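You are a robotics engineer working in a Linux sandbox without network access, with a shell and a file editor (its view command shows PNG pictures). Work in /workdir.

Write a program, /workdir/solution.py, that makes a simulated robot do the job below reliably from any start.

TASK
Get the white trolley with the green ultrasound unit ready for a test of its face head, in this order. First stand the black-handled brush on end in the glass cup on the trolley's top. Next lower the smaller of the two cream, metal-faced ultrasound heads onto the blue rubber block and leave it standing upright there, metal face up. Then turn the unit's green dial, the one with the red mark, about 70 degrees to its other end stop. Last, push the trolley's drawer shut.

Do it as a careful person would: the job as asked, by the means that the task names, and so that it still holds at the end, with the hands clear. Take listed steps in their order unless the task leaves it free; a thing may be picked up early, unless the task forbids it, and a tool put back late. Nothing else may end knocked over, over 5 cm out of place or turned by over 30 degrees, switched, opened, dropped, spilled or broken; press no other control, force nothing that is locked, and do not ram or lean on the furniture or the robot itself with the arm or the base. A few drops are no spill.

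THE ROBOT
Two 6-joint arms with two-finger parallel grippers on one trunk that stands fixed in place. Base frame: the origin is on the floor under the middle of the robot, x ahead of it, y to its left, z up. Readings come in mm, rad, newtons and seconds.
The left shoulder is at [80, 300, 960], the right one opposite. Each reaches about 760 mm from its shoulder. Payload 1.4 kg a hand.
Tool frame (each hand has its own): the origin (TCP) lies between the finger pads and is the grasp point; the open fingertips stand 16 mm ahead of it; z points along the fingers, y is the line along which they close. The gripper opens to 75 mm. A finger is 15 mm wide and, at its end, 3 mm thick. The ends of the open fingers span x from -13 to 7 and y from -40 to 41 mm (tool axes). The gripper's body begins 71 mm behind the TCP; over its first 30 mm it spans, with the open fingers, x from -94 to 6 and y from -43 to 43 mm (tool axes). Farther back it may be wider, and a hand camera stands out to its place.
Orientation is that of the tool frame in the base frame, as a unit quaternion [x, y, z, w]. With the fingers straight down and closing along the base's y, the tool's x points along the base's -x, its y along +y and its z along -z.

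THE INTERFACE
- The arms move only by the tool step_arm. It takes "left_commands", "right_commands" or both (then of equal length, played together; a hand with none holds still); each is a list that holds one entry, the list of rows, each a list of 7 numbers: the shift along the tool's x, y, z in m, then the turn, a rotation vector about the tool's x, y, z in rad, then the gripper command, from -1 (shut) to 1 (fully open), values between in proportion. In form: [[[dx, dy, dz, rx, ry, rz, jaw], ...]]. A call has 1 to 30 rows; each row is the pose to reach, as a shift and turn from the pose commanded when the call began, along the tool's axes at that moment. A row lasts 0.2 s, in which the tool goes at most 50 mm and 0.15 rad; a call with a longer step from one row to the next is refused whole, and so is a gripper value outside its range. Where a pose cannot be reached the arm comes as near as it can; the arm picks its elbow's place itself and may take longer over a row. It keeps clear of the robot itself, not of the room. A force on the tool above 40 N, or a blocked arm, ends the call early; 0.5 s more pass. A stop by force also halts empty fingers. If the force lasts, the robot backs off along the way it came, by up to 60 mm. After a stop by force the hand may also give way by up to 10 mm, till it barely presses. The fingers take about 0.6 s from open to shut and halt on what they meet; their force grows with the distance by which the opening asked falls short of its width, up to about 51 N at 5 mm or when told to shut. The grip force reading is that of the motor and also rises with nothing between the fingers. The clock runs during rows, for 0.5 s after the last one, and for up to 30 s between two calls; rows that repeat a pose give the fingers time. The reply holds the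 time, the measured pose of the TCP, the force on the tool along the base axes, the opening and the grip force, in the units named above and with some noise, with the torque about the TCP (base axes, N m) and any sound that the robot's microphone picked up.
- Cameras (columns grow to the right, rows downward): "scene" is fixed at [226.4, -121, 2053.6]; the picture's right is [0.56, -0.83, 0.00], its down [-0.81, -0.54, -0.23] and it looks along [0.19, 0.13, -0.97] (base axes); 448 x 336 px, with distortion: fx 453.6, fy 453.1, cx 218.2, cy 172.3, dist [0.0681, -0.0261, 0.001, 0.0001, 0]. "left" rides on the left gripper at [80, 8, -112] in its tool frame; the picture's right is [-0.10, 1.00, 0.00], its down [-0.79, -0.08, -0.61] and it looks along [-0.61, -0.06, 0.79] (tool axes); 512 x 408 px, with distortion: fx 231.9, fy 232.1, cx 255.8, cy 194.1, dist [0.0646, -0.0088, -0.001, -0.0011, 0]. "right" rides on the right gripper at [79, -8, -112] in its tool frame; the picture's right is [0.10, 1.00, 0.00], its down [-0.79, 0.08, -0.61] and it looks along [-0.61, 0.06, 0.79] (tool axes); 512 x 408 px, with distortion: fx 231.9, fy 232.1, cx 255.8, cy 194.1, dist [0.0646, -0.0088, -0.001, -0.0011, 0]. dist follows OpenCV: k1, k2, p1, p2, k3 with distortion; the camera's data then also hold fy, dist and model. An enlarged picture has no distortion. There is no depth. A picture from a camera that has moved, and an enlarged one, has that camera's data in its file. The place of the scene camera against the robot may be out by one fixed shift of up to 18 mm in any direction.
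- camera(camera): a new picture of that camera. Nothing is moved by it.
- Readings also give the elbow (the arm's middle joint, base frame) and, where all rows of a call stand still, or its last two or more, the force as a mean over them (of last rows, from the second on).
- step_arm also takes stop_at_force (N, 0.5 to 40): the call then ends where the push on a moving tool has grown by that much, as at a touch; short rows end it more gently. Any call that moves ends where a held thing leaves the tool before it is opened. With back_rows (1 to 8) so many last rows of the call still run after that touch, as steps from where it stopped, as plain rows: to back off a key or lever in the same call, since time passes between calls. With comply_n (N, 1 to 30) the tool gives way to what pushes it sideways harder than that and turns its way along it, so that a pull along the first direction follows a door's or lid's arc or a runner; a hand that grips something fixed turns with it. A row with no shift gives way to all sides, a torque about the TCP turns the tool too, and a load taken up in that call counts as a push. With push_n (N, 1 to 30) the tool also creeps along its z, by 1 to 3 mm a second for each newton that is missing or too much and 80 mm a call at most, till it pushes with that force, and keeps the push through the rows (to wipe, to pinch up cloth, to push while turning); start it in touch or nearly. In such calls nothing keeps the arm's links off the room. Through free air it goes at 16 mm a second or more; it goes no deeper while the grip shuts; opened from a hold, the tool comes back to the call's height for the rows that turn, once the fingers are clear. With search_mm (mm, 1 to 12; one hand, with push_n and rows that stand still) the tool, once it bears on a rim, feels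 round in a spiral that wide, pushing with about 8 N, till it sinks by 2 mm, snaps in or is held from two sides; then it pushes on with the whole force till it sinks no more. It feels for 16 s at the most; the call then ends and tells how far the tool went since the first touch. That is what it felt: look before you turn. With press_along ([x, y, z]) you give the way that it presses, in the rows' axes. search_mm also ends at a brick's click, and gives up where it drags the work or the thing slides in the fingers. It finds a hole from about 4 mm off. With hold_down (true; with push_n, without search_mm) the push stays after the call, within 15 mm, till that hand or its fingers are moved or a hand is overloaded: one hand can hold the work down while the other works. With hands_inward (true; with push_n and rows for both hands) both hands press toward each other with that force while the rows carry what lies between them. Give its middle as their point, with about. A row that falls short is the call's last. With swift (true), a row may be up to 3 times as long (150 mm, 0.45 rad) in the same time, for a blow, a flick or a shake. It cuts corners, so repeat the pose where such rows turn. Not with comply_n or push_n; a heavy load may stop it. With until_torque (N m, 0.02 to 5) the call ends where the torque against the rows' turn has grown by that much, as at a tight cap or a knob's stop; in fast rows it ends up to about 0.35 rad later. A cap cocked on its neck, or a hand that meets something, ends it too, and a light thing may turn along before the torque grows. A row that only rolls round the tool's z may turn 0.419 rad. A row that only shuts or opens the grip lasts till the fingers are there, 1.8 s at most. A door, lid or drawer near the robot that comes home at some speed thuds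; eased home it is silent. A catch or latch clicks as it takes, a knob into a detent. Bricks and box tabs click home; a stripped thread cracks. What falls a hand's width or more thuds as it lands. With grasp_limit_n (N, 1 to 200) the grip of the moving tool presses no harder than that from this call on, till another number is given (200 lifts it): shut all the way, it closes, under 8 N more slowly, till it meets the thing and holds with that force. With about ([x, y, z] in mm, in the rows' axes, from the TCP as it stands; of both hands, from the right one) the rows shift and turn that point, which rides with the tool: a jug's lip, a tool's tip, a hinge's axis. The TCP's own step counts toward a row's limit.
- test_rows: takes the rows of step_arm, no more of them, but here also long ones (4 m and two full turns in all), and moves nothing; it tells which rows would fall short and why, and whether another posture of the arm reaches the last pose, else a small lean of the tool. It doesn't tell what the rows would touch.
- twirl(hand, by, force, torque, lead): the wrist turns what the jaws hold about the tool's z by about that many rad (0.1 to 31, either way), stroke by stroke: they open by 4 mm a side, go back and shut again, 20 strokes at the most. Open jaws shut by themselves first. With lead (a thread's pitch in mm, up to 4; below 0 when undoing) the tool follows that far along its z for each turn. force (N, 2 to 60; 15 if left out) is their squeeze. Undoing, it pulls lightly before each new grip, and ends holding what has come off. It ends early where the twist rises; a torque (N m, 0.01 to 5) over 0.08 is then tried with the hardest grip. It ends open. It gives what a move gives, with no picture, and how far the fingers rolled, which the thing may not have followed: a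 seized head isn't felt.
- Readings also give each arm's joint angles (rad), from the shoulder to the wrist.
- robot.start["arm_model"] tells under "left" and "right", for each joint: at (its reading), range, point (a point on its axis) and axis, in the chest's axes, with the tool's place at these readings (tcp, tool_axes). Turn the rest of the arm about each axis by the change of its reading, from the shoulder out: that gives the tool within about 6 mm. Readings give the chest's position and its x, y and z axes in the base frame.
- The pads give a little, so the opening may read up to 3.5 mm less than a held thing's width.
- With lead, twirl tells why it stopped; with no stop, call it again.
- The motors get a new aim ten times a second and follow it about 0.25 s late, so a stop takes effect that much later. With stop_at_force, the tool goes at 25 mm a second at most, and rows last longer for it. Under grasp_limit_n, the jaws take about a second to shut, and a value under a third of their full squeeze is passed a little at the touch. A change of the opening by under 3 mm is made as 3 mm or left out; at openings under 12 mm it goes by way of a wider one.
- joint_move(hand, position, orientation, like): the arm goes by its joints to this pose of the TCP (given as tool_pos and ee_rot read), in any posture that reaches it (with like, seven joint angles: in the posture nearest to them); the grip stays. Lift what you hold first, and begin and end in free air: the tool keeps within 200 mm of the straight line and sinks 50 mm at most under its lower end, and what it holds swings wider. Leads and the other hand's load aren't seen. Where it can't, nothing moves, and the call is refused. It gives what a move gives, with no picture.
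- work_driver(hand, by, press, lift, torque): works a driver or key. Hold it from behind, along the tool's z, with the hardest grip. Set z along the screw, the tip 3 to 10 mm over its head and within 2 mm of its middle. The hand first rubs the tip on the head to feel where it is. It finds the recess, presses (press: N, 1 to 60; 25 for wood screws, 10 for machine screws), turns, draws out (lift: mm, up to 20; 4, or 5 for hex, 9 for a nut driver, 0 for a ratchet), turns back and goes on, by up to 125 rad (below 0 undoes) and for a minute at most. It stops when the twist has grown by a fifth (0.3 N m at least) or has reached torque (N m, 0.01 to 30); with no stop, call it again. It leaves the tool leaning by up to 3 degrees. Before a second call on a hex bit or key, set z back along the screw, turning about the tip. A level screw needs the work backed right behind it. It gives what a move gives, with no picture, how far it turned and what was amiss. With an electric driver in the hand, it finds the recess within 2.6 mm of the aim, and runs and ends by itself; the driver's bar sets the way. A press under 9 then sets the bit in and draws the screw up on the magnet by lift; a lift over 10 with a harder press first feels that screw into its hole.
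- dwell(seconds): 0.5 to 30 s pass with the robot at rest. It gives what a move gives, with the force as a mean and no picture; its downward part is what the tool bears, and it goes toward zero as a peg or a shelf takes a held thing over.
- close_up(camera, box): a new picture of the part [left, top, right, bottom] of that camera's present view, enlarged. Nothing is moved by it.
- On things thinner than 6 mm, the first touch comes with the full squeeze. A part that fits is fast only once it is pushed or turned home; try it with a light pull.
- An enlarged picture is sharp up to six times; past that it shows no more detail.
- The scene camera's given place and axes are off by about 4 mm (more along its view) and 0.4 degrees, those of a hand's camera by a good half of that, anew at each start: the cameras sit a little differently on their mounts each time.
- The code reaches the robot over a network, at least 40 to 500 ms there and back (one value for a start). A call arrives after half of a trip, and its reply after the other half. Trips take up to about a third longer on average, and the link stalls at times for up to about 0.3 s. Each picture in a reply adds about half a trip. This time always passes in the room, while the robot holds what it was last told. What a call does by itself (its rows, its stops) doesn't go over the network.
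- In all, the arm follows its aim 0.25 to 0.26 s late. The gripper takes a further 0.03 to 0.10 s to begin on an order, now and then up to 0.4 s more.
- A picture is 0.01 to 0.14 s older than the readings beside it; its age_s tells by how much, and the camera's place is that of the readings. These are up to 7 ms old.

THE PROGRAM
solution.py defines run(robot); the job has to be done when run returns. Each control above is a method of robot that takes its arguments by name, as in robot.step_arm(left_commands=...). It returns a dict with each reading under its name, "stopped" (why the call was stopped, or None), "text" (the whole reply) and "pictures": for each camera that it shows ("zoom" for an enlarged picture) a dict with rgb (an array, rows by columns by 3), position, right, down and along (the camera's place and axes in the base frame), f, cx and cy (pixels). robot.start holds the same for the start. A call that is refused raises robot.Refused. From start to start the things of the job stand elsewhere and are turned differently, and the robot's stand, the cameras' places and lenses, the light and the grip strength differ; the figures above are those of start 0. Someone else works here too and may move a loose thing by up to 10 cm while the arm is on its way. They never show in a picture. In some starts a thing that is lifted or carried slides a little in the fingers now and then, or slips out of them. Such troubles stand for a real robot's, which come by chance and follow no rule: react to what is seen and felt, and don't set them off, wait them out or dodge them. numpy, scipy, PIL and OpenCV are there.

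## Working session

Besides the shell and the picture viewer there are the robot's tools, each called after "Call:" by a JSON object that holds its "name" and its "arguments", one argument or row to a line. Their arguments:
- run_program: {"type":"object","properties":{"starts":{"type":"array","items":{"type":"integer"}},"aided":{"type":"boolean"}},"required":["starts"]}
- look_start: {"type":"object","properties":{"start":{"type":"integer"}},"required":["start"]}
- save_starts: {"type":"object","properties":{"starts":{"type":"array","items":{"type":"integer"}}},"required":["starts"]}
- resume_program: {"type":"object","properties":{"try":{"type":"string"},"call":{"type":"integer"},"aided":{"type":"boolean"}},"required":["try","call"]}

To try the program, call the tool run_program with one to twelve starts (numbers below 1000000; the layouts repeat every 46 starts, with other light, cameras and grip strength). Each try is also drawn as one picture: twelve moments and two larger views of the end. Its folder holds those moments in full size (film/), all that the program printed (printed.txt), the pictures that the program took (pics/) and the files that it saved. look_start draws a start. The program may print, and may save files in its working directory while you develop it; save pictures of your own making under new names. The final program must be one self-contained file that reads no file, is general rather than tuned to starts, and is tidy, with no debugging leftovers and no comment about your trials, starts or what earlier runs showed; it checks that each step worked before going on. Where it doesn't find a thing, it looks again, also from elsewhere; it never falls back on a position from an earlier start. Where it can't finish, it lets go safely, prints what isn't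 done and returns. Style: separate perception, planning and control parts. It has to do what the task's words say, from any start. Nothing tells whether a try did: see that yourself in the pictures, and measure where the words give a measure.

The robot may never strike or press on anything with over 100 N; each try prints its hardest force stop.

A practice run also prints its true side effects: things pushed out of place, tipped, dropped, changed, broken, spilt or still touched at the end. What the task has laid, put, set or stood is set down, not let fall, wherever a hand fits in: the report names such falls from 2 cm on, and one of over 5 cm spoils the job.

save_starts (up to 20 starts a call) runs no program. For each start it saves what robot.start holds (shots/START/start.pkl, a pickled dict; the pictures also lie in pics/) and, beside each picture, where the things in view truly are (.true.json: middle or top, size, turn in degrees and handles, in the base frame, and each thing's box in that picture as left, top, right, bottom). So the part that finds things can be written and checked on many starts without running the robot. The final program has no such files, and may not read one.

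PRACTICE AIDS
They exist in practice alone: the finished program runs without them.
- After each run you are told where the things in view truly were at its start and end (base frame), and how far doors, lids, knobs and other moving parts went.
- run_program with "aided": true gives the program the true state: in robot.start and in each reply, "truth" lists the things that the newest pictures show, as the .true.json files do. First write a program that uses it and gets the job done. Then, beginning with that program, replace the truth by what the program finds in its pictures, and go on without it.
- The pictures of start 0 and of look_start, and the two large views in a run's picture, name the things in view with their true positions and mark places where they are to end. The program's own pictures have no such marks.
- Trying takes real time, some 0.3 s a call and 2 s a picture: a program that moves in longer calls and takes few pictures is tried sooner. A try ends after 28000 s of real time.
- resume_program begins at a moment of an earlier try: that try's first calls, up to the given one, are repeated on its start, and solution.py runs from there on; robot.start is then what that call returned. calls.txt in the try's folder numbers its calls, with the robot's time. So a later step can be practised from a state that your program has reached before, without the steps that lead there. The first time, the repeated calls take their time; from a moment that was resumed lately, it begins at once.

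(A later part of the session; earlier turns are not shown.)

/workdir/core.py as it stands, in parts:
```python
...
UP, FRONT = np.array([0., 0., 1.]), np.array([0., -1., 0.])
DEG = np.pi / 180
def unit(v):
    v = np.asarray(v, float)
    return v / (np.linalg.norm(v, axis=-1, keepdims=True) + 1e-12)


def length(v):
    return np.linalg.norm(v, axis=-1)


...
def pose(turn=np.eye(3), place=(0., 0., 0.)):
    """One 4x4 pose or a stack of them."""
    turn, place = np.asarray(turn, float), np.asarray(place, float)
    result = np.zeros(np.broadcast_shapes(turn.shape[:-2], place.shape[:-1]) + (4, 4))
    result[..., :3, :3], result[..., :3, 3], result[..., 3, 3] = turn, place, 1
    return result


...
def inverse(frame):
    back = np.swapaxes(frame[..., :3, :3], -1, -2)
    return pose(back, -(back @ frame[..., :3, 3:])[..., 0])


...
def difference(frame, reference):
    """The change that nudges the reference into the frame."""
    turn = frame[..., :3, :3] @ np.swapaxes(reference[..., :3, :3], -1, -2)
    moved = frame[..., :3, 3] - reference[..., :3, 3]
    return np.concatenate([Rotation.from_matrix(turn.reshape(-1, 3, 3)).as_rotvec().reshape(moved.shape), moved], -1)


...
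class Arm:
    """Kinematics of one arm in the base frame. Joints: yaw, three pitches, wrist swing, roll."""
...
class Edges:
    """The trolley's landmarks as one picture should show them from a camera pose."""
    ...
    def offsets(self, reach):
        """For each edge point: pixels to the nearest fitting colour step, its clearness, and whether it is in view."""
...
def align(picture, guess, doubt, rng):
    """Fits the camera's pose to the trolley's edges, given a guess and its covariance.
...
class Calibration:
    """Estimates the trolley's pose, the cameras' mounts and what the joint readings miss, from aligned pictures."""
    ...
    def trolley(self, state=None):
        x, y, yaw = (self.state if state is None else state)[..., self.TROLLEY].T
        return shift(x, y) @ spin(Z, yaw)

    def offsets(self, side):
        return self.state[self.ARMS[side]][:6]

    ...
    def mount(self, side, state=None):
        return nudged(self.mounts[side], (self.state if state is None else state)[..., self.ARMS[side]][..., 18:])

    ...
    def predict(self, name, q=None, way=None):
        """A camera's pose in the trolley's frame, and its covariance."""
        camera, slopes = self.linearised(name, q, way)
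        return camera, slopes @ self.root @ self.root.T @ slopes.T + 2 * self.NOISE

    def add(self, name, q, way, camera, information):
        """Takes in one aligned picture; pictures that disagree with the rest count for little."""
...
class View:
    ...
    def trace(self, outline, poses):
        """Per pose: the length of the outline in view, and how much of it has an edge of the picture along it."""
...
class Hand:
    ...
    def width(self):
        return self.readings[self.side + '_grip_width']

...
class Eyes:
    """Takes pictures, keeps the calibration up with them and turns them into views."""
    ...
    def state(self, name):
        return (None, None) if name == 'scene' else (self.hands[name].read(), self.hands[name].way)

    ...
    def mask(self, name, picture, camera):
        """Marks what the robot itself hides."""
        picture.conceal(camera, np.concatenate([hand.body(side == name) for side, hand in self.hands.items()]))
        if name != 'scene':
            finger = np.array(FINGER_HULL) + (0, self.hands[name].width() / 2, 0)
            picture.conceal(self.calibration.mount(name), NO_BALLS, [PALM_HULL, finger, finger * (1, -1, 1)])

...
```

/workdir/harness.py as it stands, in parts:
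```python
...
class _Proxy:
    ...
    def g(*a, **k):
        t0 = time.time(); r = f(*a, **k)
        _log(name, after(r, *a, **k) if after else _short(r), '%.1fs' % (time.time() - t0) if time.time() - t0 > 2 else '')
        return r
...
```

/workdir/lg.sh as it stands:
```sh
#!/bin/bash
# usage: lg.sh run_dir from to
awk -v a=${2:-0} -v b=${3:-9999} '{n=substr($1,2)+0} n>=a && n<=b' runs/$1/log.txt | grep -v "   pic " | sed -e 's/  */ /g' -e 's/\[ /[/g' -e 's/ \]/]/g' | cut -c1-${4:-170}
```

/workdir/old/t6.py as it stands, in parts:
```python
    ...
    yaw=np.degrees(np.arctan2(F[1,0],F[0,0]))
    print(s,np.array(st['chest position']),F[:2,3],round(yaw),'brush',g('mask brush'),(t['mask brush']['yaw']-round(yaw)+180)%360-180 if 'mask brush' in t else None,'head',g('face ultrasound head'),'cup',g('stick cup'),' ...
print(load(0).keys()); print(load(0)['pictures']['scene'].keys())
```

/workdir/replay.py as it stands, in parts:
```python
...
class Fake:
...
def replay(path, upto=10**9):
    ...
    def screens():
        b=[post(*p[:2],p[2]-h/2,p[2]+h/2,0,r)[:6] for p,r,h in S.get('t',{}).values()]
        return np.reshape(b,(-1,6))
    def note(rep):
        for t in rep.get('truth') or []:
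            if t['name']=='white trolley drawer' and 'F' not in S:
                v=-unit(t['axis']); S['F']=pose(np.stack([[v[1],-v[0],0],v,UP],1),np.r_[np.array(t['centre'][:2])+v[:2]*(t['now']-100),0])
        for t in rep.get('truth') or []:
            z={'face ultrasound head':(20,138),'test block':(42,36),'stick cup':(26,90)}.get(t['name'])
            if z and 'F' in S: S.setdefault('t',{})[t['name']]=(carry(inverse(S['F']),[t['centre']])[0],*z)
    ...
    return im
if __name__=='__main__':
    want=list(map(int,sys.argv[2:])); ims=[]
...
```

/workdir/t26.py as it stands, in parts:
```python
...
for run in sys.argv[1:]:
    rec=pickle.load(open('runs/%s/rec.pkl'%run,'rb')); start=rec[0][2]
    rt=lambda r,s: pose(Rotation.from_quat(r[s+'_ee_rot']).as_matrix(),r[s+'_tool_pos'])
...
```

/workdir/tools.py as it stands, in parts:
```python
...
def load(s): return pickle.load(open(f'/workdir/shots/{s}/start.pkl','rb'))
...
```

```bash
cd /workdir && ./lg.sh 023_start157 20 117 150 | grep -v "plan_view\|settle\|align" | head -130
```

```text
[20] find_head Match(v[-108.19, 14.47] z765 s[99 99 125] f[98 83 59] e10808) 18.1s
[20] find_head Match(v[-108.24, 14.52] z765 s[99 99 125] f[98 83 59] e10832) 18.4s
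[20] find_block Match(v[-229.23, 94.43, 0.0] z765 s[99] f[94] e7016) 8.9s
[20] find_cup Match(v[-238.89, 202.37] z765 s[99 80 100] f[88 98 66] e10331) 9.5s
[20] find_lying_brush Match(v[86.48, 11.54, 0.0] z770 s[99 99 99 72] f[97 79 87 84] e6089) 25.9s
[23] find_drawer Match(v[102.43] z708 s[99 99] f[54 99] e114) 
[24] travel right at [-121.2 -202.7 886.5] miss [-2.2 -2.4 -7.4] [-0.8 0.7 0.] w75.0 F[4.1 4.9 -0.7] dq [-0. -0.4 0.5 0.1 0. 0.] 5.1s
[27] find_drawer Match(v[102.86] z708 s[99 99] f[83 99] e627) 
[30] find_lying_brush Match(v[86.55, 11.14, -0.0] z770 s[99 99 99 80] f[97 94 99 83] e2469) 6.4s
[30] plan_brush_shift None 
[31] travel right at [-368.6 -668.4 1038.9] miss [-0.9 2.1 -0.5] [0.3 -0. 0.] w75.0 F[3. -1. 2.5] dq [-0.2 0.3 0.3 0. 0.2 0.2] 9.9s
[32] grip (28.0,) left at [-384. 158.3 1040.] w28.3 F[-1. -0.7 -2.4] 2.2s
[33] travel left at [-34.5 -10.7 852.] miss [-0.4 2. 2.9] [-0. -0.1 0.3] w28.3 F[0.9 -0.7 1.3] dq [0.2 -0.4 0.1 -0.3 0.1 -0.1] 11.0s
[34] find_lying_brush Match(v[79.63, 3.67, 6.28] z770 s[95 47 70 46] f[98 59 77 77] e1898) 
[34] PRINT Setback: the brush is not where it was
[38] find_lying_brush Match(v[82.25, 3.11, -0.0] z770 s[99 99 99 80] f[93 58 68 75] e1716) 2.9s
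[38] plan_brush_shift None 
[39] grip (28.0,) left at [-34.5 -10.7 852.] w28.3 F[0.9 -0.3 1.7] 4.6s
[40] travel left at [-38.9 -21. 848.3] miss [-0.5 -0.5 -0.7] [-0. -0.2 0.2] w28.3 F[6.5 -0.9 0.] dq [0.1 0.1 0.4 0.3 0.1 0.3] 2.2s
[41] find_lying_brush Match(v[80.07, 2.46, -0.01] z770 s[99 99 99 55] f[98 70 82 80] e2345) 
[45] line left at [-28.4 -8.3 795.] miss [-1.7 0.4 -5.5] [0.2 0.6 -0.2] w28.3 F[6.9 -2.6 -1.7] 10.1s
[46] find_lying_brush Match(v[76.98, 2.76, -0.0] z770 s[99 99 99 45] f[98 49 40 75] e1812) 
[47] line left at [-24.1 -4.9 786.2] miss [0.9 -0.2 4.6] [-0.1 -0.4 -0.2] w28.3 F[-1.4 0.1 2.9] 4.1s
[48] grip (15,) left at [-23.7 -5.2 785.9] w15.4 F[-1. -0.4 2.3] 2.1s
[49] TRUE mask brush ((48, 11, 770), 0, 0)
[49] line left at [-24.1 -5.3 782.8] miss [0.8 -0.6 1.2] [-0.3 -0.2 -0.3] w15.4 F[-7.1 1.6 3.2] 3.5s
[50] TRUE mask brush ((49, 15, 770), -1, 0)
[50] grip (0, 35) left at [-27.3 -3. 777.4] w0.0 F[-2.4 0.9 3.] 2.6s
[50] PRINT Setback: the brush is not in the fingers
[51] TRUE mask brush ((49, 22, 770), -9, 0)
[51] grip (28.0,) left at [-27.5 5.5 784.5] w27.7 F[1.1 0.2 3.9] 
[55] find_lying_brush Match(v[80.09, 7.1, 6.11] z770 s[77 99 99 49] f[90 61 67 80] e2011) 3.3s
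[55] plan_brush_shift None 
[56] grip (28.0,) left at [-53. -16.2 817.6] w28.0 F[6.6 -1.7 -2.] 4.6s
[57] travel left at [-48.3 1.1 845.8] miss [-1.1 2.3 -3.6] [0.3 0.3 -0.] w28.0 F[0.3 0. -1.] dq [0.2 -0.1 -1. -0.7 0.1 0.3] 5.8s
[58] find_lying_brush Match(v[44.18, -1.13, 2.54] z655 s[98 3 0 42] f[30 0 0 51] e518) 
[58] PRINT Setback: the brush is not where it was
[61] find_lying_brush Match(v[126.8, 92.96, 0.26] z770 s[45 0 0 16] f[50 0 0 63] e33) 
[62] travel left at [-379.8 163.7 1038.9] miss [2.3 -2.5 -0.6] [-0. 0.1 -0.1] w28.0 F[3.2 1.5 1.8] dq [-0.8 -0.3 -0.1 -0.1 -0.1 -0.6] 11.8s
[63] travel right at [-119.5 -121. 847.] miss [-0.3 -0. 4.9] [0.3 -0. 0.1] w75.0 F[-1.8 -2.3 1.8] dq [-0. -0.8 -0.4 -0.2 -0.1 -0.1] 7.4s
[67] find_lying_brush Match(v[87.21, 16.35, 6.12] z770 s[99 99 99 80] f[96 89 72 81] e1249) 5.6s
[67] plan_brush_shift None 
[68] travel right at [-368. -670.6 1038.9] miss [-1.6 1. -0.5] [0.1 0.1 -0.] w75.0 F[1.6 0.1 0.2] dq [-0.1 0.3 0.4 0.1 0. 0.1] 11.7s
[69] grip (28.0,) left at [-380.2 163.1 1038.7] w28.0 F[2.7 0. 1.4] 
[70] travel left at [-38.3 -6.1 851.3] miss [3.6 -4.5 4.7] [-0.5 -1.1 0.] w28.0 F[-1.2 0.7 1.4] dq [-0.3 0.3 1.7 -0.6 -0.1 0.5] 8.4s
[71] find_lying_brush Match(v[86.93, 16.45, 6.13] z770 s[37 0 1 13] f[99 0 76 82] e613) 
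[71] PRINT Setback: the brush is not where it was
[72] travel left at [-384.7 165.2 1039.1] miss [-1.3 2.7 -0.3] [-0.1 0.1 -0.2] w28.0 F[3.1 1.8 1.4] dq [0.8 -0. 0. 0.1 0.3 0.9] 9.8s
[77] find_lying_brush Match(v[89.55, 15.28, 6.13] z770 s[99 99 99 80] f[96 94 99 84] e351) 4.8s
[77] plan_brush_shift None 
[78] grip (28.0,) left at [-384.7 164.7 1039.] w28.0 F[3. 0. 1.6] 4.5s
[79] travel left at [-39.1 -3.2 849.9] miss [0.3 0.3 3.3] [-0.5 -0.6 0.1] w28.0 F[-3.9 1.3 0.8] dq [-0.1 -1. -1.1 0.7 -0.3 0.2] 10.1s
[80] find_lying_brush Match(v[91.32, 18.39, 6.17] z770 s[32 51 93 14] f[93 38 70 78] e578) 
[80] PRINT Setback: the brush is not where it was
[81] travel left at [-386.5 161.2 1035.1] miss [-2.4 -1. -4.3] [-0. 0.1 0.1] w28.0 F[3.3 0. 2.2] dq [-0. 0.7 1.6 -0.8 -0. -0.1] 9.9s
[85] find_lying_brush Match(v[89.77, 15.32, -0.15] z770 s[99 99 99 80] f[96 94 99 84] e347) 4.8s
[85] plan_brush_shift None 
[85] plan_brush_drag Plan(c5.2 clr8 p[-28.3 2.8 827.5] z[66.4 66.4 -34.2]) 
[85] plan_brush_drag None 
[86] grip (0,) left at [-387. 161.1 1035.1] w0.0 F[1.6 0.7 1.3] 6.0s
[87] travel left at [-28.2 -29.6 831.7] miss [0.2 -2.4 4.2] [-0.3 -0.4 -0.2] w0.0 F[-2.9 1.3 2.9] dq [0.2 -0.6 -0.2 -0.1 -0. -0.2] 9.9s
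[90] find_lying_brush Match(v[88.96, 14.61, 6.12] z770 s[88 99 99 66] f[97 79 99 82] e1836) 
[90] plan_brush_drag Plan(c5.3 clr8 p[-29. 3. 827.5] z[66.4 66.4 -34.2]) 
[90] plan_brush_drag None 
[91] grip (0,) left at [-28.5 -28.9 832.] w0.0 F[-2.9 1.9 1.5] 3.6s
[92] travel left at [-27. -28.3 831.7] miss [2. -1.3 4.2] [-0.3 -1. 0.1] w0.0 F[-0.5 -0.7 1.7] dq [-0. -0.2 0.2 0.6 0.2 -0.] 2.2s
[93] line left at [-29. 20.7 793.3] miss [-0. 0.7 1.8] [0.1 -0.3 -0.] w0.0 F[0.1 -1.6 2.2] 3.3s
[94] line left at [-26.2 26.7 782.7] miss [2.7 -1.3 8.3] [0.1 -0.8 -0.1] w0.0 F[-0.4 -1.7 0.5] 3.5s
[95] TRUE mask brush ((49, 21, 770), -9, 0)
[95] line left at [-30.9 3.8 771.5] miss [-1.9 1.8 -5.] [-0. 0.5 0.] w0.0 F[-5. 2.7 4.4] 6.6s
[96] line left at [-30.8 4.4 822.9] miss [-1.8 1.4 -4.6] [0.4 0.8 0.1] w0.0 F[7.7 -2.9 -4.3] 4.0s
[99] find_lying_brush Match(v[89.54, 14.84, 6.13] z770 s[78 99 99 63] f[97 94 99 84] e289) 3.4s
[99] plan_brush_shift None 
[100] grip (28.0,) left at [-30.9 4.3 823.2] w28.0 F[3.2 -1.3 -2.2] 5.1s
[101] travel left at [-40.1 -5.1 847.9] miss [-0.8 -0.8 1.3] [-0. 0.1 0.1] w28.0 F[-13. 3.8 0.6] dq [-0.1 0.1 0.6 0.8 -0. 0.3] 8.3s
[102] find_lying_brush Match(v[89.18, 16.35, 6.14] z770 s[48 74 99 23] f[97 74 89 82] e1155) 
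[106] line left at [-28.3 15.4 795.9] miss [-1.1 1.7 -3.3] [0.1 0.1 -0.] w28.0 F[5.8 -2.3 0.1] 12.0s
[107] find_lying_brush Match(v[97.0, 14.34, 6.15] z770 s[39 99 99 22] f[96 71 67 80] e1057) 
[108] line left at [-16.4 8.2 796.6] miss [-1.3 -8.4 15.8] [0.5 -0.2 -0.9] w27.8 F[-7.6 -0.9 5.1] 6.3s
[109] TRUE mask brush ((50, 26, 770), -13, 0)
[109] grip (15,) left at [-11.8 16.2 794.4] w15.8 F[-1.7 0.3 2.3] 2.6s
[110] line left at [-11.1 15.8 791.] miss [4. -0.7 10.3] [0.3 -1.7 0.1] w15.6 F[-0.6 -1.7 6.1] 3.1s
[111] TRUE mask brush ((52, 31, 770), -15, 0)
[111] grip (0, 35) left at [-11.4 13.4 785.7] w0.0 F[3.1 -2.3 5.] 3.2s
[111] PRINT Setback: the brush is not in the fingers
[112] TRUE mask brush ((52, 34, 770), -18, 0)
[112] grip (28.0,) left at [-10. 22. 794.4] w27.6 F[3.5 -0.5 5.8] 2.4s
[116] find_lying_brush Match(v[93.39, 19.16, 5.95] z770 s[73 99 99 46] f[98 85 87 82] e2794) 2.4s
[116] plan_brush_shift None 
[116] plan_brush_drag None 
[116] plan_brush_drag None 
[116] PRINT Stopped: the brush is out of reach. Not done: stand the brush in the cup; set the face head on the block; turn the dial; shut the drawer
[117] travel left at [-386.6 160.5 1039.8] miss [-2. -1. 0.4] [-0.2 0. 0.] w28.0 F[-0.1 -1.5 -0.8] dq [0.1 0.3 0.1 0.3 0.2 0.1] 13.3s
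[117] PRINT calls 117 pics 57 606s
```

```bash
cd /workdir && echo 139; ./lg.sh 023_start139 0 99 130 | grep "align\|travel\|settle" | sed -e 's/miss.*//' | head -70; grep "pic " runs/023_start139/log.txt | sed -n '1,22p' | tr -s ' ' | tr '\n' ';'
```

```text
139
[3] align n103 f0.52 [0.1 0.1 -0.2] [-2.4 8.9 -9.5]
[3] align n103 f0.52 [0.1 0.2 -5.] [-34.1 19.5 -9.8]
[3] align n106 f0.54 [-0.2 -0.1 4.4] [23.6 -28.9 -7.7]
[4] align n134 f0.55 [0. -0. 0.6] [7.1 -8.5 -9.8]
[6] travel right at [87.8 -418.7 1039.6] 
[8] travel left at [-128. -48.2 1042.6] 
[9] align n204 f0.87 [0.3 -2. -2.1] [-3.8 -4.6 6.3]
[10] travel left at [-397.7 97.7 1043.5] 
[11] align n76 f0.59 [0.8 -0.3 0.2] [-4.4 -0.7 -0.9]
[13] travel left at [-92.4 -71.6 1043.5] 
[14] align n185 f0.80 [0.1 -0. 0.1] [-0.5 0.2 -0.4]
[15] travel left at [-505.9 172.2 1039.6] 
[16] travel right at [78.7 -173.1 1033.8] 
[17] align n227 f0.86 [-1.8 2.7 -1.6] [-1.5 -6.4 -1.7]
[18] travel right at [-198.8 -98.1 1085.6] 
[19] align n199 f0.88 [-1.2 -1.5 0.3] [9.7 1.3 2.3]
[20] travel right at [109.4 -130. 924.2] 
[21] align n221 f0.87 [-0.4 0.6 0.2] [2.2 8.6 4.3]
[22] align n6 f0.46 [-0. -0. -0.] [-0.1 -0.5 -0.3]
[22] align n8 f0.58 [-0. -0. -0.1] [0.1 -0.6 -0.2]
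[25] travel right at [-30. -248.4 877.3] 
[27] align n185 f0.89 [0.1 -0. -0.2] [2.1 -0.2 -0.4]
[33] travel right at [166. -16.3 854.] 
[34] align n52 f0.50 [-0. 0.1 -0.] [-0.2 0.9 1.6]
[37] settle right at [173.1 -5.9 802.8] 
[38] align n18 f0.20 [-0. -0. -0.] [0.4 -0.9 -0.7]
[38] align n50 f0.62 [-0.5 0.3 0.6] [-7.4 2.6 -2.3]
[45] travel right at [-254.9 208.9 1013.9] 
[48] settle right at [-252. 198.6 903.2] 
[52] align n26 f0.50 [0.1 0.1 0.] [-1.1 -0.3 0.1]
[57] travel right at [91.7 -407.6 1039.6] 
[59] travel left at [-237.3 -15.8 938.9] 
[60] align n78 f0.77 [0. -0. 0.1] [-1.5 0.4 -0.8]
[61] settle left at [-219.4 -3.7 907.2] 
[62] align n64 f0.75 [-0. 0. -0.1] [-0. -0.4 0.3]
[63] settle left at [-189.6 11.4 879.6] 
[66] align n61 f0.70 [0. 0. -0.] [0. -0.1 0.1]
[68] settle left at [-204.5 7.7 964.9] 
[70] settle left at [-226.3 95.7 965.6] 
[71] travel right at [-43.8 -74.6 947.4] 
[72] align n159 f0.92 [-0.5 0.1 -0.1] [2.7 0.5 0.1]
[74] align n99 f0.62 [0.3 0.1 0.1] [-1.3 1.1 -1.1]
[77] align n100 f0.70 [0.1 0.1 0.] [-0.6 0.4 -0.4]
[80] align n117 f0.67 [0.2 -0.1 0.] [-0.3 0.2 0.3]
[86] travel left at [-508.8 175.4 1039.1] 
[87] travel right at [197.4 -27.4 929.3] 
[88] align n16 f0.70 [-0.2 -0. -0.1] [-0.3 -0.8 0.2]
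[88] align n16 f0.68 [-0.2 -0.1 -0.2] [-0.2 -0.8 0.4]
[90] align n178 f0.71 [-0. 0.4 0.3] [-2.9 0.1 0.8]
[94] travel right at [160.5 -25.2 856.9] 
[95] settle right at [166.6 14. 858.7] 
[96] align n84 f0.51 [0. -0. -0.] [1.2 0.4 -0.1]
[3] pic 1 scene [0, 0, 448, 336];[4] pic 2 scene [82, 0, 444, 272];[9] pic 3 left [0, 0, 512, 408];[11] pic 4 left [0, 0, 512, 408];[14] pic 5 left [0, 0, 512, 408];[17] pic 6 right [0, 0, 512, 408];[19] pic 7 right [0, 0, 512, 408];[21] pic 8 right [0, 0, 512, 408];[22] pic 9 left [0, 0, 512, 408];[23] pic 10 left [0, 136, 229, 319];[24] pic 11 scene [174, 182, 339, 306];[26] pic 12 left [0, 136, 229, 319];[27] pic 13 right [0, 0, 512, 408];[28] pic 14 scene [174, 182, 339, 306];[29] pic 15 left [44, 211, 213, 346];[30] pic 16 right [0, 24, 293, 257];[31] pic 17 scene [227, 124, 387, 244];[34] pic 18 right [0, 0, 512, 408];[38] pic 19 right [0, 0, 512, 408];[46] pic 20 left [80, 131, 354, 350];[47] pic 21 scene [76, 35, 267, 178];[51] pic 22 left [111, 152, 323, 321];
```

```bash
cd /workdir && echo 157; awk '{n=substr($1,2)+0} n<=47' runs/023_start157/log.txt | grep "align\|travel\|pic .*512" | tr -s ' ' | sed -e 's/miss.*//' | cut -c1-120 | head -70
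```

```text
157
[3] align n170 f0.90 [-0.1 0.1 0.1] [-4.6 -0.5 -2.6]
[3] align n169 f0.90 [-0.1 -0.1 4.8] [95.3 -8.9 -2.5]
[3] align n170 f0.90 [-0. 0.1 -4.7] [-89. -1.8 -2.7]
[4] align n255 f0.90 [-0.1 0.1 -0.4] [-7.6 2.2 -1.9]
[6] travel right at [-373.5 -675.3 1038.2] 
[8] travel left at [-129.3 -49. 1042.4] 
[9] pic 3 left [0, 0, 512, 408]
[9] align n200 f0.84 [ 0.2 -4.3 2.2] [-5.3 -9.3 10.8]
[10] travel left at [-339.1 48.5 1057.7] 
[11] pic 4 left [0, 0, 512, 408]
[11] align n128 f0.80 [ 0.2 -0.2 -0. ] [-0.8 4.3 1.6]
[12] travel left at [-259.3 -104.1 958.4] 
[13] pic 5 left [0, 0, 512, 408]
[13] align n136 f0.87 [-0. -0.3 0.1] [-2.8 1. -0.4]
[14] travel left at [-386.7 160.1 1039.6] 
[15] travel right at [-278.6 -127.9 1033. ] 
[16] pic 6 right [0, 0, 512, 408]
[16] align n125 f0.77 [-4.6 0.7 0.9] [ 18.1 -7.9 -20.9]
[17] travel right at [-348.3 -179.4 968.2] 
[18] pic 7 right [0, 0, 512, 408]
[18] align n138 f0.83 [-0.1 0.9 0.6] [-0.2 -4.1 -0.2]
[19] travel right at [ -52.7 -231.5 903.1] 
[20] pic 8 right [0, 0, 512, 408]
[20] align n213 f0.85 [0.3 0.7 0.3] [ 4.4 5.6 17.1]
[21] pic 9 left [0, 0, 512, 408]
[21] align n53 f0.67 [ 0. -0.1 -0.1] [ 0.5 -0.9 -0.2]
[24] travel right at [-121.2 -202.7 886.5] 
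[26] pic 13 right [0, 0, 512, 408]
[26] align n108 f0.71 [-0.1 0.3 -0.1] [ 3.9 -1.2 0.2]
[31] travel right at [-368.6 -668.4 1038.9] 
[33] travel left at [-34.5 -10.7 852. ] 
[34] pic 18 left [0, 0, 512, 408]
[34] align n0 f0.00 [0. 0. 0.] [0. 0. 0.]
[34] align n7 f0.27 [-0.1 0.2 0.1] [-0.1 2. -1.4]
[36] pic 20 right [0, 0, 512, 408]
[36] align n0 f0.00 [ 0. -0. 0.] [0. 0. 0.]
[36] align n12 f0.52 [ 1.1 -0.4 0.2] [0.3 1.4 2.6]
[40] travel left at [-38.9 -21. 848.3] 
[41] pic 23 left [0, 0, 512, 408]
[41] align n0 f0.00 [0. 0. 0.] [0. 0. 0.]
[41] align n18 f0.71 [0.2 0. 0.3] [0.2 5.5 0.5]
[46] pic 24 left [0, 0, 512, 408]
[46] align n0 f0.00 [0. 0. 0.] [0. 0. 0.]
[46] align n0 f0.00 [0. 0. 0.] [0. 0. 0.]
```

```bash
cd /workdir && awk '{n=substr($1,2)+0} n>=96 && n<=99 || n>=160 && n<=164' runs/023_start139/log.txt | tr -s ' ' | cut -c1-150; python replay.py runs/023_start139 4 21 96 162 163 164
```

```text
[96] pic 46 right [0, 0, 512, 408]
[96] align n84 f0.51 [ 0. -0. -0.] [ 1.2 0.4 -0.1]
[98] REPLY stopped in row 3 (right hand): the force on the tool passed its limit at 42 N (the readings are from after the stop); the commanded pose is
[98] PRINT Setback: the right arm was stopped: stopped in row 3 (right hand): the force on the tool passed its limit at 42 N (the readings are from af
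[99] pic 47 left [83, 280, 168, 348]
[160] travel right at [ 95.5 -408.6 1039.8] miss [ 0.8 -1.9 0.4] [-0. -0.1 -0.3] w0.0 F[ 0.7 2.2 -3.8] dq [ 0.5 0.1 0. -0. 0. 0.2] 5.8s
[161] pic 76 left [48, 186, 161, 276]
[162] pic 77 right [0, 0, 512, 408]
[162] align n64 f0.51 [-0.1 -0.1 -0.3] [ 1.2 -0.1 -0.4]
[163] pic 78 right [297, 156, 408, 244]
[164] pic 79 scene [210, 170, 302, 239]
[164] find_drawer Match(v[19.47] z708 s[99 99] f[71 94] e373) 
[164] PRINT Setback: the drawer is not shut
```

View /workdir/view.png

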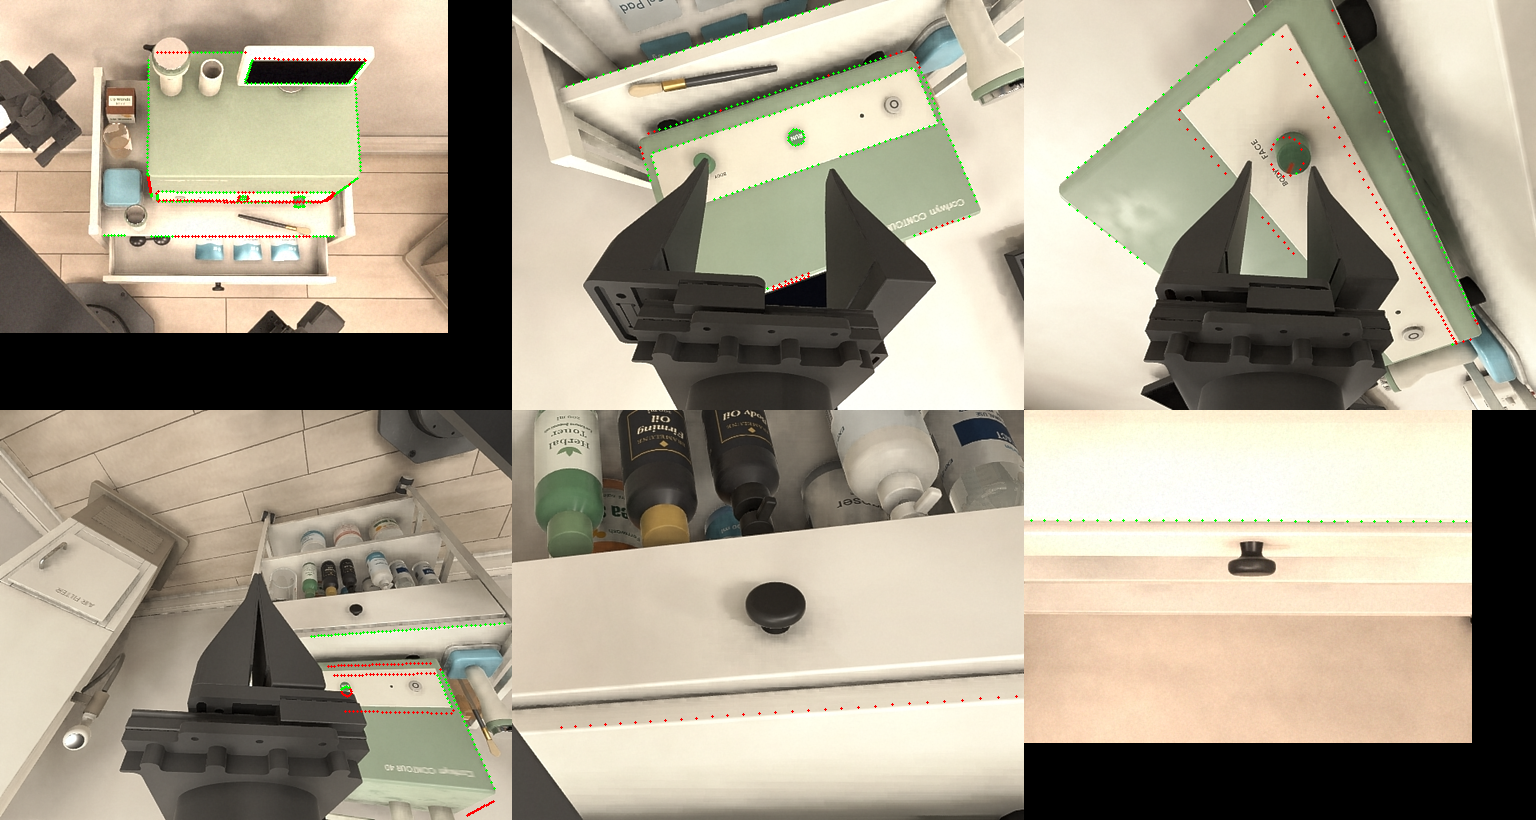

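```bash
cd /workdir && cat > t33.py <<'E'
"""For each hand picture: the usual alignment against a thorough one."""
import sys,core
from replay import *
np.set_printoptions(precision=1,suppress=True,linewidth=220)
rng=np.random.default_rng(1); _fit=Eyes.fit; K=[0]; OUT=[]
def fit(self,name,picture):
    guess,doubt=self.calibration.predict(name,*self.state(name))
    cam,count=_fit(self,name,picture)
    def sc(c):
        e=Edges(picture,c); o,cl,sh=e.offsets(3); n=e.share@((cl>.1)&(np.abs(o)<1.2)); return n,n/max(e.share@sh,1)
    best=max((align(picture,guess,doubt+s*Calibration.NOISE,rng) for s in (9,25,60,60,120)),key=lambda r:r[2])
    d=difference(best[0],cam); g=difference(cam,guess)
    OUT.append('%s used%d n%.0f f%.2f moved %s %s sd %s | best n%.0f f%.2f vs used %s %s'%(name,count>0,*sc(cam),g[:3]/DEG,g[3:],np.sqrt(np.diag(doubt))[3:],best[2],best[3],d[:3]/DEG,d[3:]))
    return cam,count
Eyes.fit=fit
if __name__=='__main__':
  for k,name,v,eyes in replay(sys.argv[1],int(sys.argv[2])):
    for o in OUT: print(k,o,flush=True)
    OUT.clear()
  c=eyes.calibration
  for s in('left','right'):
    own=c.state[c.ARMS[s]]; print(s,'off',own[:6]/DEG,'bend',(own[6:12]/DEG).round(2).tolist(),'play',(own[12:18]/DEG).round(2).tolist(),'mount',own[18:21]/DEG,own[21:])
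E
python t33.py runs/023_start139 165 | grep -v "^[0-9]* left" | cut -c1-200
```

```text
4 scene used1 n100 f0.51 moved [ 0.1  0.1 -0.2] [-2.2  8.8 -9.4] sd [25.2 23.6 11. ] | best n101 f0.52 vs used [0.1 0.1 0. ] [ 1.7 -1.2 -0. ]
4 scene used1 n101 f0.52 moved [ 0.1  0.2 -5. ] [-33.6  19.4  -9.6] sd [25.5 23.2 11. ] | best n100 f0.51 vs used [0.  0.1 0. ] [ 1.9 -0.9  0.3]
4 scene used1 n103 f0.53 moved [-0.2 -0.1  4.4] [ 23.9 -28.9  -7.8] sd [24.3 24.  11. ] | best n100 f0.51 vs used [-0.1 -0.  -0.1] [-1.4  2.   0.4]
4 scene used1 n131 f0.55 moved [ 0.  -0.   0.6] [ 7.1 -8.3 -9.7] sd [24.8 23.7 11. ] | best n131 f0.54 vs used [ 0. -0.  0.] [-0.4 -0.2 -0.3]
17 right used1 n228 f0.86 moved [-1.8  2.8 -1.6] [-1.7 -6.5 -1.6] sd [15.  16.9 18.3] | best n239 f0.90 vs used [-0.6  0.3  0.3] [3.3 3.4 3.6]
19 right used1 n200 f0.88 moved [-1.2 -1.5  0.3] [9.6 1.3 2.3] sd [6.1 4.1 3.6] | best n201 f0.88 vs used [ 0.1 -0.   0. ] [-0.3 -0.7 -0.3]
21 right used1 n223 f0.88 moved [-0.4  0.6  0.2] [2.1 8.5 4.2] sd [2.8 2.9 2.3] | best n232 f0.92 vs used [0.1 0.1 0. ] [-0.4  0.6 -1.2]
27 right used1 n186 f0.89 moved [ 0.1 -0.  -0.2] [ 2.  -0.3 -0.4] sd [2.5 1.9 2.6] | best n191 f0.92 vs used [0.1 0.1 0.2] [ 1.8 -0.2 -0.7]
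34 right used1 n54 f0.51 moved [-0.   0.1 -0. ] [-0.3  0.7  1.6] sd [2.8 2.8 2.7] | best n79 f0.78 vs used [-0.6  0.3  0.4] [-7.9  1.9  0.7]
38 right used1 n52 f0.63 moved [-0.5  0.3  0.6] [-7.4  2.6 -1.9] sd [2.4 1.8 1.5] | best n56 f0.67 vs used [ 0.3 -0.4 -0.3] [-3.9 -1.5  0.2]
52 right used1 n27 f0.50 moved [0. 0. 0.] [-0.8 -0.2  0. ] sd [2.9 2.4 2. ] | best n53 f0.97 vs used [0.2 0.  0.9] [ 5.   0.5 -3.7]
72 right used1 n160 f0.92 moved [-0.4  0.1 -0.1] [2.6 0.6 0. ] sd [2.  1.6 1.7] | best n161 f0.92 vs used [-0.1  0.   0. ] [0.3 0.2 0.6]
90 right used1 n177 f0.71 moved [-0.1  0.4  0.3] [-2.9 -0.   0.5] sd [1.7 1.5 1.6] | best n175 f0.70 vs used [ 0.2  0.  -0.1] [-0.4 -0.6 -0.7]
96 right used1 n85 f0.51 moved [-0.  0. -0.] [ 1.4  0.3 -0.4] sd [2.  1.8 2.2] | best n101 f0.62 vs used [ 0.4 -0.   0.1] [0.6 0.3 3.9]
100 right used1 n96 f0.60 moved [ 0.3  0.2 -0.1] [ 3.1 -2.   2.4] sd [1.4 1.4 1.4] | best n97 f0.61 vs used [0.1 0.  0.1] [ 0.3  0.1 -0.2]
107 right used1 n89 f0.54 moved [-0. -0.  0.] [ 0.2 -0.2 -0.4] sd [1.3 1.3 1.3] | best n105 f0.64 vs used [0.7 0.1 0.2] [0.7 0.6 2.5]
111 right used1 n83 f0.52 moved [ 0.1  0.2 -0.1] [ 1.1 -0.4  1.8] sd [1.2 1.3 1.3] | best n99 f0.62 vs used [0.4 0.1 0.4] [ 1.3 -0.7 -1.2]
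118 right used1 n102 f0.62 moved [ 0.2  0.  -0. ] [ 0.2 -0.3  2.5] sd [1.2 1.2 1.2] | best n104 f0.63 vs used [ 0.3 -0.   0.1] [ 0.5  0.4 -0.8]
122 right used1 n101 f0.62 moved [ 0.2  0.2 -0.3] [ 2.2 -1.8  0.1] sd [1.2 1.2 1.2] | best n102 f0.62 vs used [0.3 0.  0. ] [ 0.1  0.2 -0.8]
129 right used1 n104 f0.63 moved [ 0.2 -0.   0. ] [ 0.  -0.2  1.6] sd [1.2 1.2 1.2] | best n106 f0.64 vs used [ 0.3 -0.   0.3] [ 1.   0.6 -0.7]
133 right used1 n92 f0.56 moved [ 0.   0.1 -0.1] [ 0.5 -0.6  0.3] sd [1.1 1.2 1.2] | best n103 f0.63 vs used [0.3 0.1 0.3] [ 1.2 -0.2 -1.2]
140 right used1 n104 f0.63 moved [0.2 0.  0. ] [ 0.2 -0.3  1.6] sd [1.1 1.1 1.2] | best n104 f0.63 vs used [ 0.3 -0.   0.1] [ 0.5  0.2 -0.8]
147 right used1 n95 f0.68 moved [0.5 0.2 0.5] [-1.2  2.2  4. ] sd [1.3 1.2 1.5] | best n95 f0.68 vs used [-0.1 -0.1 -0.1] [-0.3 -0.3  0.3]
154 right used1 n87 f0.90 moved [-0.  -0.2 -0.1] [ 0.6  0.3 -0.5] sd [1.3 1.3 1.3] | best n88 f0.91 vs used [-0.  -0.1  0.1] [ 0.3  0.4 -0.1]
162 right used1 n64 f0.50 moved [-0.1 -0.1 -0.1] [ 0.6 -0.2 -0.3] sd [1.6 1.3 1.4] | best n116 f0.89 vs used [ 0.8 -0.   0.1] [-0.5  1.1  1.7]
left off [-1.5 -1.   0.  -1.8  0.5  2. ] bend [0.0, 0.1, 0.09, 0.25, 0.69, 0.01] play [-0.16, -0.04, -0.04, -0.05, -0.06, -0.06] mount [-0.   0.1 -0. ] [ 0.4  0.9 -2.3]
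right off [-1.1  0.3 -1.4  4.5  1.1  1.6] bend [0.0, 0.03, 0.18, 0.54, -0.77, 0.02] play [-0.06, -0.1, -0.12, 0.08, -0.09, -0.06] mount [-0.1 -0.3  0.1] [ 2.8 -2.7  0.3]
```

```bash
cd /workdir && mkdir -p cal && cat > t34.py <<'E'
"""Thorough alignments of all hand pictures of a run -> cal/RUN.pkl"""
import sys,core,os
from replay import *
cv2.setNumThreads(1)
rng=np.random.default_rng(1); DATA=[]
def fit(self,name,picture):
    guess,doubt=self.calibration.predict(name,*self.state(name))
    self.mask(name,picture,guess); picture.screens=self.screens()+(-6,6,-6,6,0,3)
    rs=[align(picture,guess,doubt+s*Calibration.NOISE,rng) for s in ((0,) if name=='scene' else (0,16,40,60))]
    cam,info,n,f=max(rs,key=lambda r:r[2])
    if name!='scene' and n>25: cam,info,n,f=max([(cam,info,n,f),align(picture,cam,np.diag([.5*DEG]*3+[3]*3)**2,rng)],key=lambda r:r[2])
    if n>25 and f>(.42 if name=='scene' else .55):
        self.calibration.add(name,*self.state(name),cam,info); self.aligned[name]+=1
        q,way=self.state(name); DATA.append(dict(name=name,q=q,way=way,cam=cam,info=info,n=n,f=f,w=None if q is None else self.hands[name].width(),first=rs[0][2:]))
        return cam,n
    return guess,0
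Eyes.fit=fit
for run in sys.argv[1:]:
    DATA.clear(); seen=0
    for k,name,v,eyes in replay('runs/'+run):
        for d in DATA[seen:]: d['k']=k
        seen=len(DATA)
    rec=pickle.load(open('runs/%s/rec.pkl'%run,'rb'))
    t=[t for t in rec[0][2]['truth'] if t['name']=='white trolley drawer'][0]
    v=-unit(t['axis']); F=pose(np.stack([[v[1],-v[0],0],v,UP],1),np.r_[np.array(t['centre'][:2])+v[:2]*(t['now']-100),0])
    pickle.dump(dict(data=list(DATA),F=F,mounts=eyes.mounts,trolley=eyes.calibration.trolley(),chest=[rec[0][2][k] for k in('chest position','chest axes')]),open('cal/%s.pkl'%run,'wb')); print(run,len(DATA),flush=True)
E
A=$(ls runs | grep "^02[13]_"); export OMP_NUM_THREADS=1 OPENBLAS_NUM_THREADS=1
(python t34.py $(echo "$A" | awk 'NR%2==1') > t34a.log 2>&1 &) ; timeout 570 python t34.py $(echo "$A" | awk 'NR%2==0') > t34b.log 2>&1; cat t34a.log t34b.log
```

```text
021_start100 27
021_start108 33
021_start120 39
023_start138 26
023_start140 27
023_start142 27
023_start144 27
023_start148 27
021_start107 30
021_start113 24
021_start130 24
023_start139 40
023_start141 28
023_start143 24
023_start145 25
023_start150 24
023_start157 20
```

```bash
cd /workdir; ls cal; cat > t35.py <<'E'
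import pickle,glob,sys
from core import *
np.set_printoptions(precision=1,suppress=True,linewidth=220)
arms={s:Arm(s) for s in('left','right')}
def tipcov(info,cam,mount):
    tip=(cam@inverse(mount))[:3,3]-cam[:3,3]
    J=np.c_[-np.cross(np.eye(3),tip).T*-1,np.eye(3)]   # d tip = w x tip + t
    J[:,:3]=np.array([[0,tip[2],-tip[1]],[-tip[2],0,tip[0]],[tip[1],-tip[0],0]])
    return J,J@np.linalg.inv(info+np.diag([1/(3*DEG)**2]*3+[1/30**2]*3))@J.T
if __name__=='__main__':
  for f in sorted(glob.glob('cal/*.pkl')):
    D=pickle.load(open(f,'rb')); c=Calibration(D['F'],arms,D['mounts'])
    for d in D['data']: c.add(d['name'],d['q'],d['way'],d['cam'],d['info'])
    e=difference(c.trolley(),D['F']); row='%s trolley %s yaw %.1f'%(f[4:-4],e[3:5],e[2]/DEG)
    for s in arms:
        r=[]
        for d in D['data']:
            if d['name']!=s: continue
            J,C=tipcov(d['info'],d['cam'],c.mount(s))
            if np.sqrt(np.trace(C))<2.5: r.append(length(J@difference(d['cam'],c.predict(s,d['q'],d['way'])[0])))
        own=c.state[c.ARMS[s]]
        row+=' | %s n%d rms %.1f max %.1f bend %s'%(s[0],len(r),np.sqrt(np.mean(np.square(r))),max(r),(own[7:12]/DEG*100).astype(int))
    print(row)
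E
python t35.py
```

```text
021_start100.pkl
021_start107.pkl
021_start108.pkl
021_start113.pkl
021_start120.pkl
021_start130.pkl
023_start138.pkl
023_start139.pkl
023_start140.pkl
023_start141.pkl
023_start142.pkl
023_start143.pkl
023_start144.pkl
023_start145.pkl
023_start148.pkl
023_start150.pkl
023_start152.pkl
023_start157.pkl
021_start100 trolley [-11.3  -5.3] yaw -1.0 | l n2 rms 0.6 max 0.8 bend [ 5 11 14 32 -1] | r n3 rms 1.2 max 1.6 bend [ 6  7 33  9  0]
numpy/_core/fromnumeric.py:3860: RuntimeWarning: Mean of empty slice.
  return _methods._mean(a, axis=axis, dtype=dtype,
numpy/_core/_methods.py:144: RuntimeWarning: invalid value encountered in scalar divide
  ret = ret.dtype.type(ret / rcount)
Traceback (most recent call last):
  File "/workdir/t35.py", line 22, in <module>
    row+=' | %s n%d rms %.1f max %.1f bend %s'%(s[0],len(r),np.sqrt(np.mean(np.square(r))),max(r),(own[7:12]/DEG*100).astype(int))
                                                                                           ~~~^^^
ValueError: max() iterable argument is empty
```

```bash
cd /workdir && cat > t35.py <<'E'
import pickle,glob,sys
from core import *
np.set_printoptions(precision=1,suppress=True,linewidth=220)
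arms={s:Arm(s) for s in('left','right')}
def chi(c,d):
    I=d['info']@np.linalg.inv(np.eye(6)+Calibration.NOISE@d['info']); m=difference(d['cam'],c.predict(d['name'],d['q'],d['way'])[0]); return m@I@m
if __name__=='__main__':
  for f in sorted(glob.glob('cal/*.pkl')):
    D=pickle.load(open(f,'rb')); row=f[4:-4]
    for fixed in (0,1):
      c=Calibration(D['F'],arms,D['mounts'])
      if fixed: c.spread[:3]*=.02
      for d in D['data']: c.add(d['name'],d['q'],d['way'],d['cam'],d['info'])
      e=difference(c.trolley(),D['F']); row+=' || %s %.1f'%(e[3:5].round(),e[2]/DEG) if not fixed else ' ||'
      for s in arms:
        r=[chi(c,d) for d in D['data'] if d['name']==s]
        row+=' %s n%d med %.1f max %.0f'%(s[0],len(r),np.median(r),max(r))
    print(row, np.round(D['chest'][0]).tolist())
E
python t35.py
```

```text
021_start100 || [-11.  -5.] -1.0 l n12 med 0.5 max 3 r n11 med 1.9 max 4 || l n12 med 0.4 max 2 r n11 med 5.5 max 75 [-0.0, 0.0, 960.0]
021_start107 || [6. 6.] 0.8 l n20 med 1.3 max 7 r n6 med 1.8 max 4 || l n20 med 2.4 max 8 r n6 med 4.6 max 9 [-0.0, 0.0, 960.0]
021_start108 || [-12.   7.] 0.9 l n23 med 1.1 max 13 r n6 med 1.3 max 4 || l n23 med 7.0 max 30 r n6 med 1.3 max 4 [-0.0, 0.0, 960.0]
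021_start113 || [-0.  6.] 0.5 l n9 med 0.5 max 1 r n11 med 2.7 max 6 || l n9 med 0.9 max 2 r n11 med 2.7 max 7 [0.0, 0.0, 960.0]
021_start120 || [ 7. -6.] 0.0 l n4 med 1.2 max 2 r n31 med 1.2 max 42 || l n4 med 1.7 max 6 r n31 med 1.5 max 59 [-0.0, -0.0, 960.0]
021_start130 || [5. 2.] -0.0 l n5 med 0.5 max 1 r n15 med 3.4 max 15 || l n5 med 1.0 max 2 r n15 med 3.7 max 17 [0.0, -0.0, 960.0]
023_start138 || [ 1. -4.] -0.9 l n13 med 1.0 max 7 r n9 med 2.1 max 6 || l n13 med 2.0 max 4 r n9 med 3.7 max 7 [-0.0, 0.0, 960.0]
023_start139 || [-10. -12.] -1.5 l n9 med 0.7 max 4 r n27 med 3.7 max 39 || l n9 med 0.5 max 4 r n27 med 6.2 max 83 [-0.0, 0.0, 960.0]
023_start140 || [-5.  7.] 0.9 l n11 med 0.6 max 7 r n12 med 1.0 max 8 || l n11 med 2.3 max 10 r n12 med 1.3 max 9 [0.0, -0.0, 960.0]
023_start141 || [-23.  -7.] -1.2 l n11 med 0.5 max 2 r n13 med 1.9 max 6 || l n11 med 1.6 max 4 r n13 med 26.9 max 149 [0.0, -0.0, 960.0]
023_start142 || [ 1. -1.] -0.6 l n9 med 0.8 max 2 r n14 med 2.6 max 16 || l n9 med 0.8 max 1 r n14 med 3.3 max 15 [-0.0, -0.0, 960.0]
023_start143 || [2. 6.] 0.6 l n9 med 0.7 max 1 r n11 med 1.7 max 7 || l n9 med 0.8 max 2 r n11 med 3.4 max 8 [-0.0, -0.0, 960.0]
023_start144 || [  1. -10.] -1.2 l n9 med 0.4 max 1 r n14 med 0.7 max 5 || l n9 med 1.8 max 4 r n14 med 1.4 max 6 [0.0, -0.0, 960.0]
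023_start145 || [-3. -0.] 0.0 l n9 med 0.9 max 2 r n12 med 1.3 max 5 || l n9 med 0.8 max 3 r n12 med 1.2 max 6 [-0.0, -0.0, 960.0]
023_start148 || [-11.  15.] 1.6 l n9 med 0.5 max 2 r n14 med 2.6 max 10 || l n9 med 5.5 max 20 r n14 med 2.2 max 8 [0.0, -0.0, 960.0]
023_start150 || [ -1. -11.] -1.2 l n9 med 0.2 max 1 r n11 med 0.8 max 2 || l n9 med 0.8 max 2 r n11 med 2.4 max 10 [0.0, -0.0, 960.0]
023_start152 || [-12.  -1.] -0.2 l n12 med 0.7 max 13 r n15 med 1.7 max 3 || l n12 med 1.9 max 14 r n15 med 4.8 max 22 [0.0, 0.0, 960.0]
023_start157 || [  3. -17.] -1.7 l n10 med 1.4 max 5 r n6 med 7.7 max 19 || l n10 med 1.4 max 7 r n6 med 10.5 max 48 [-0.0, -0.0, 960.0]
```

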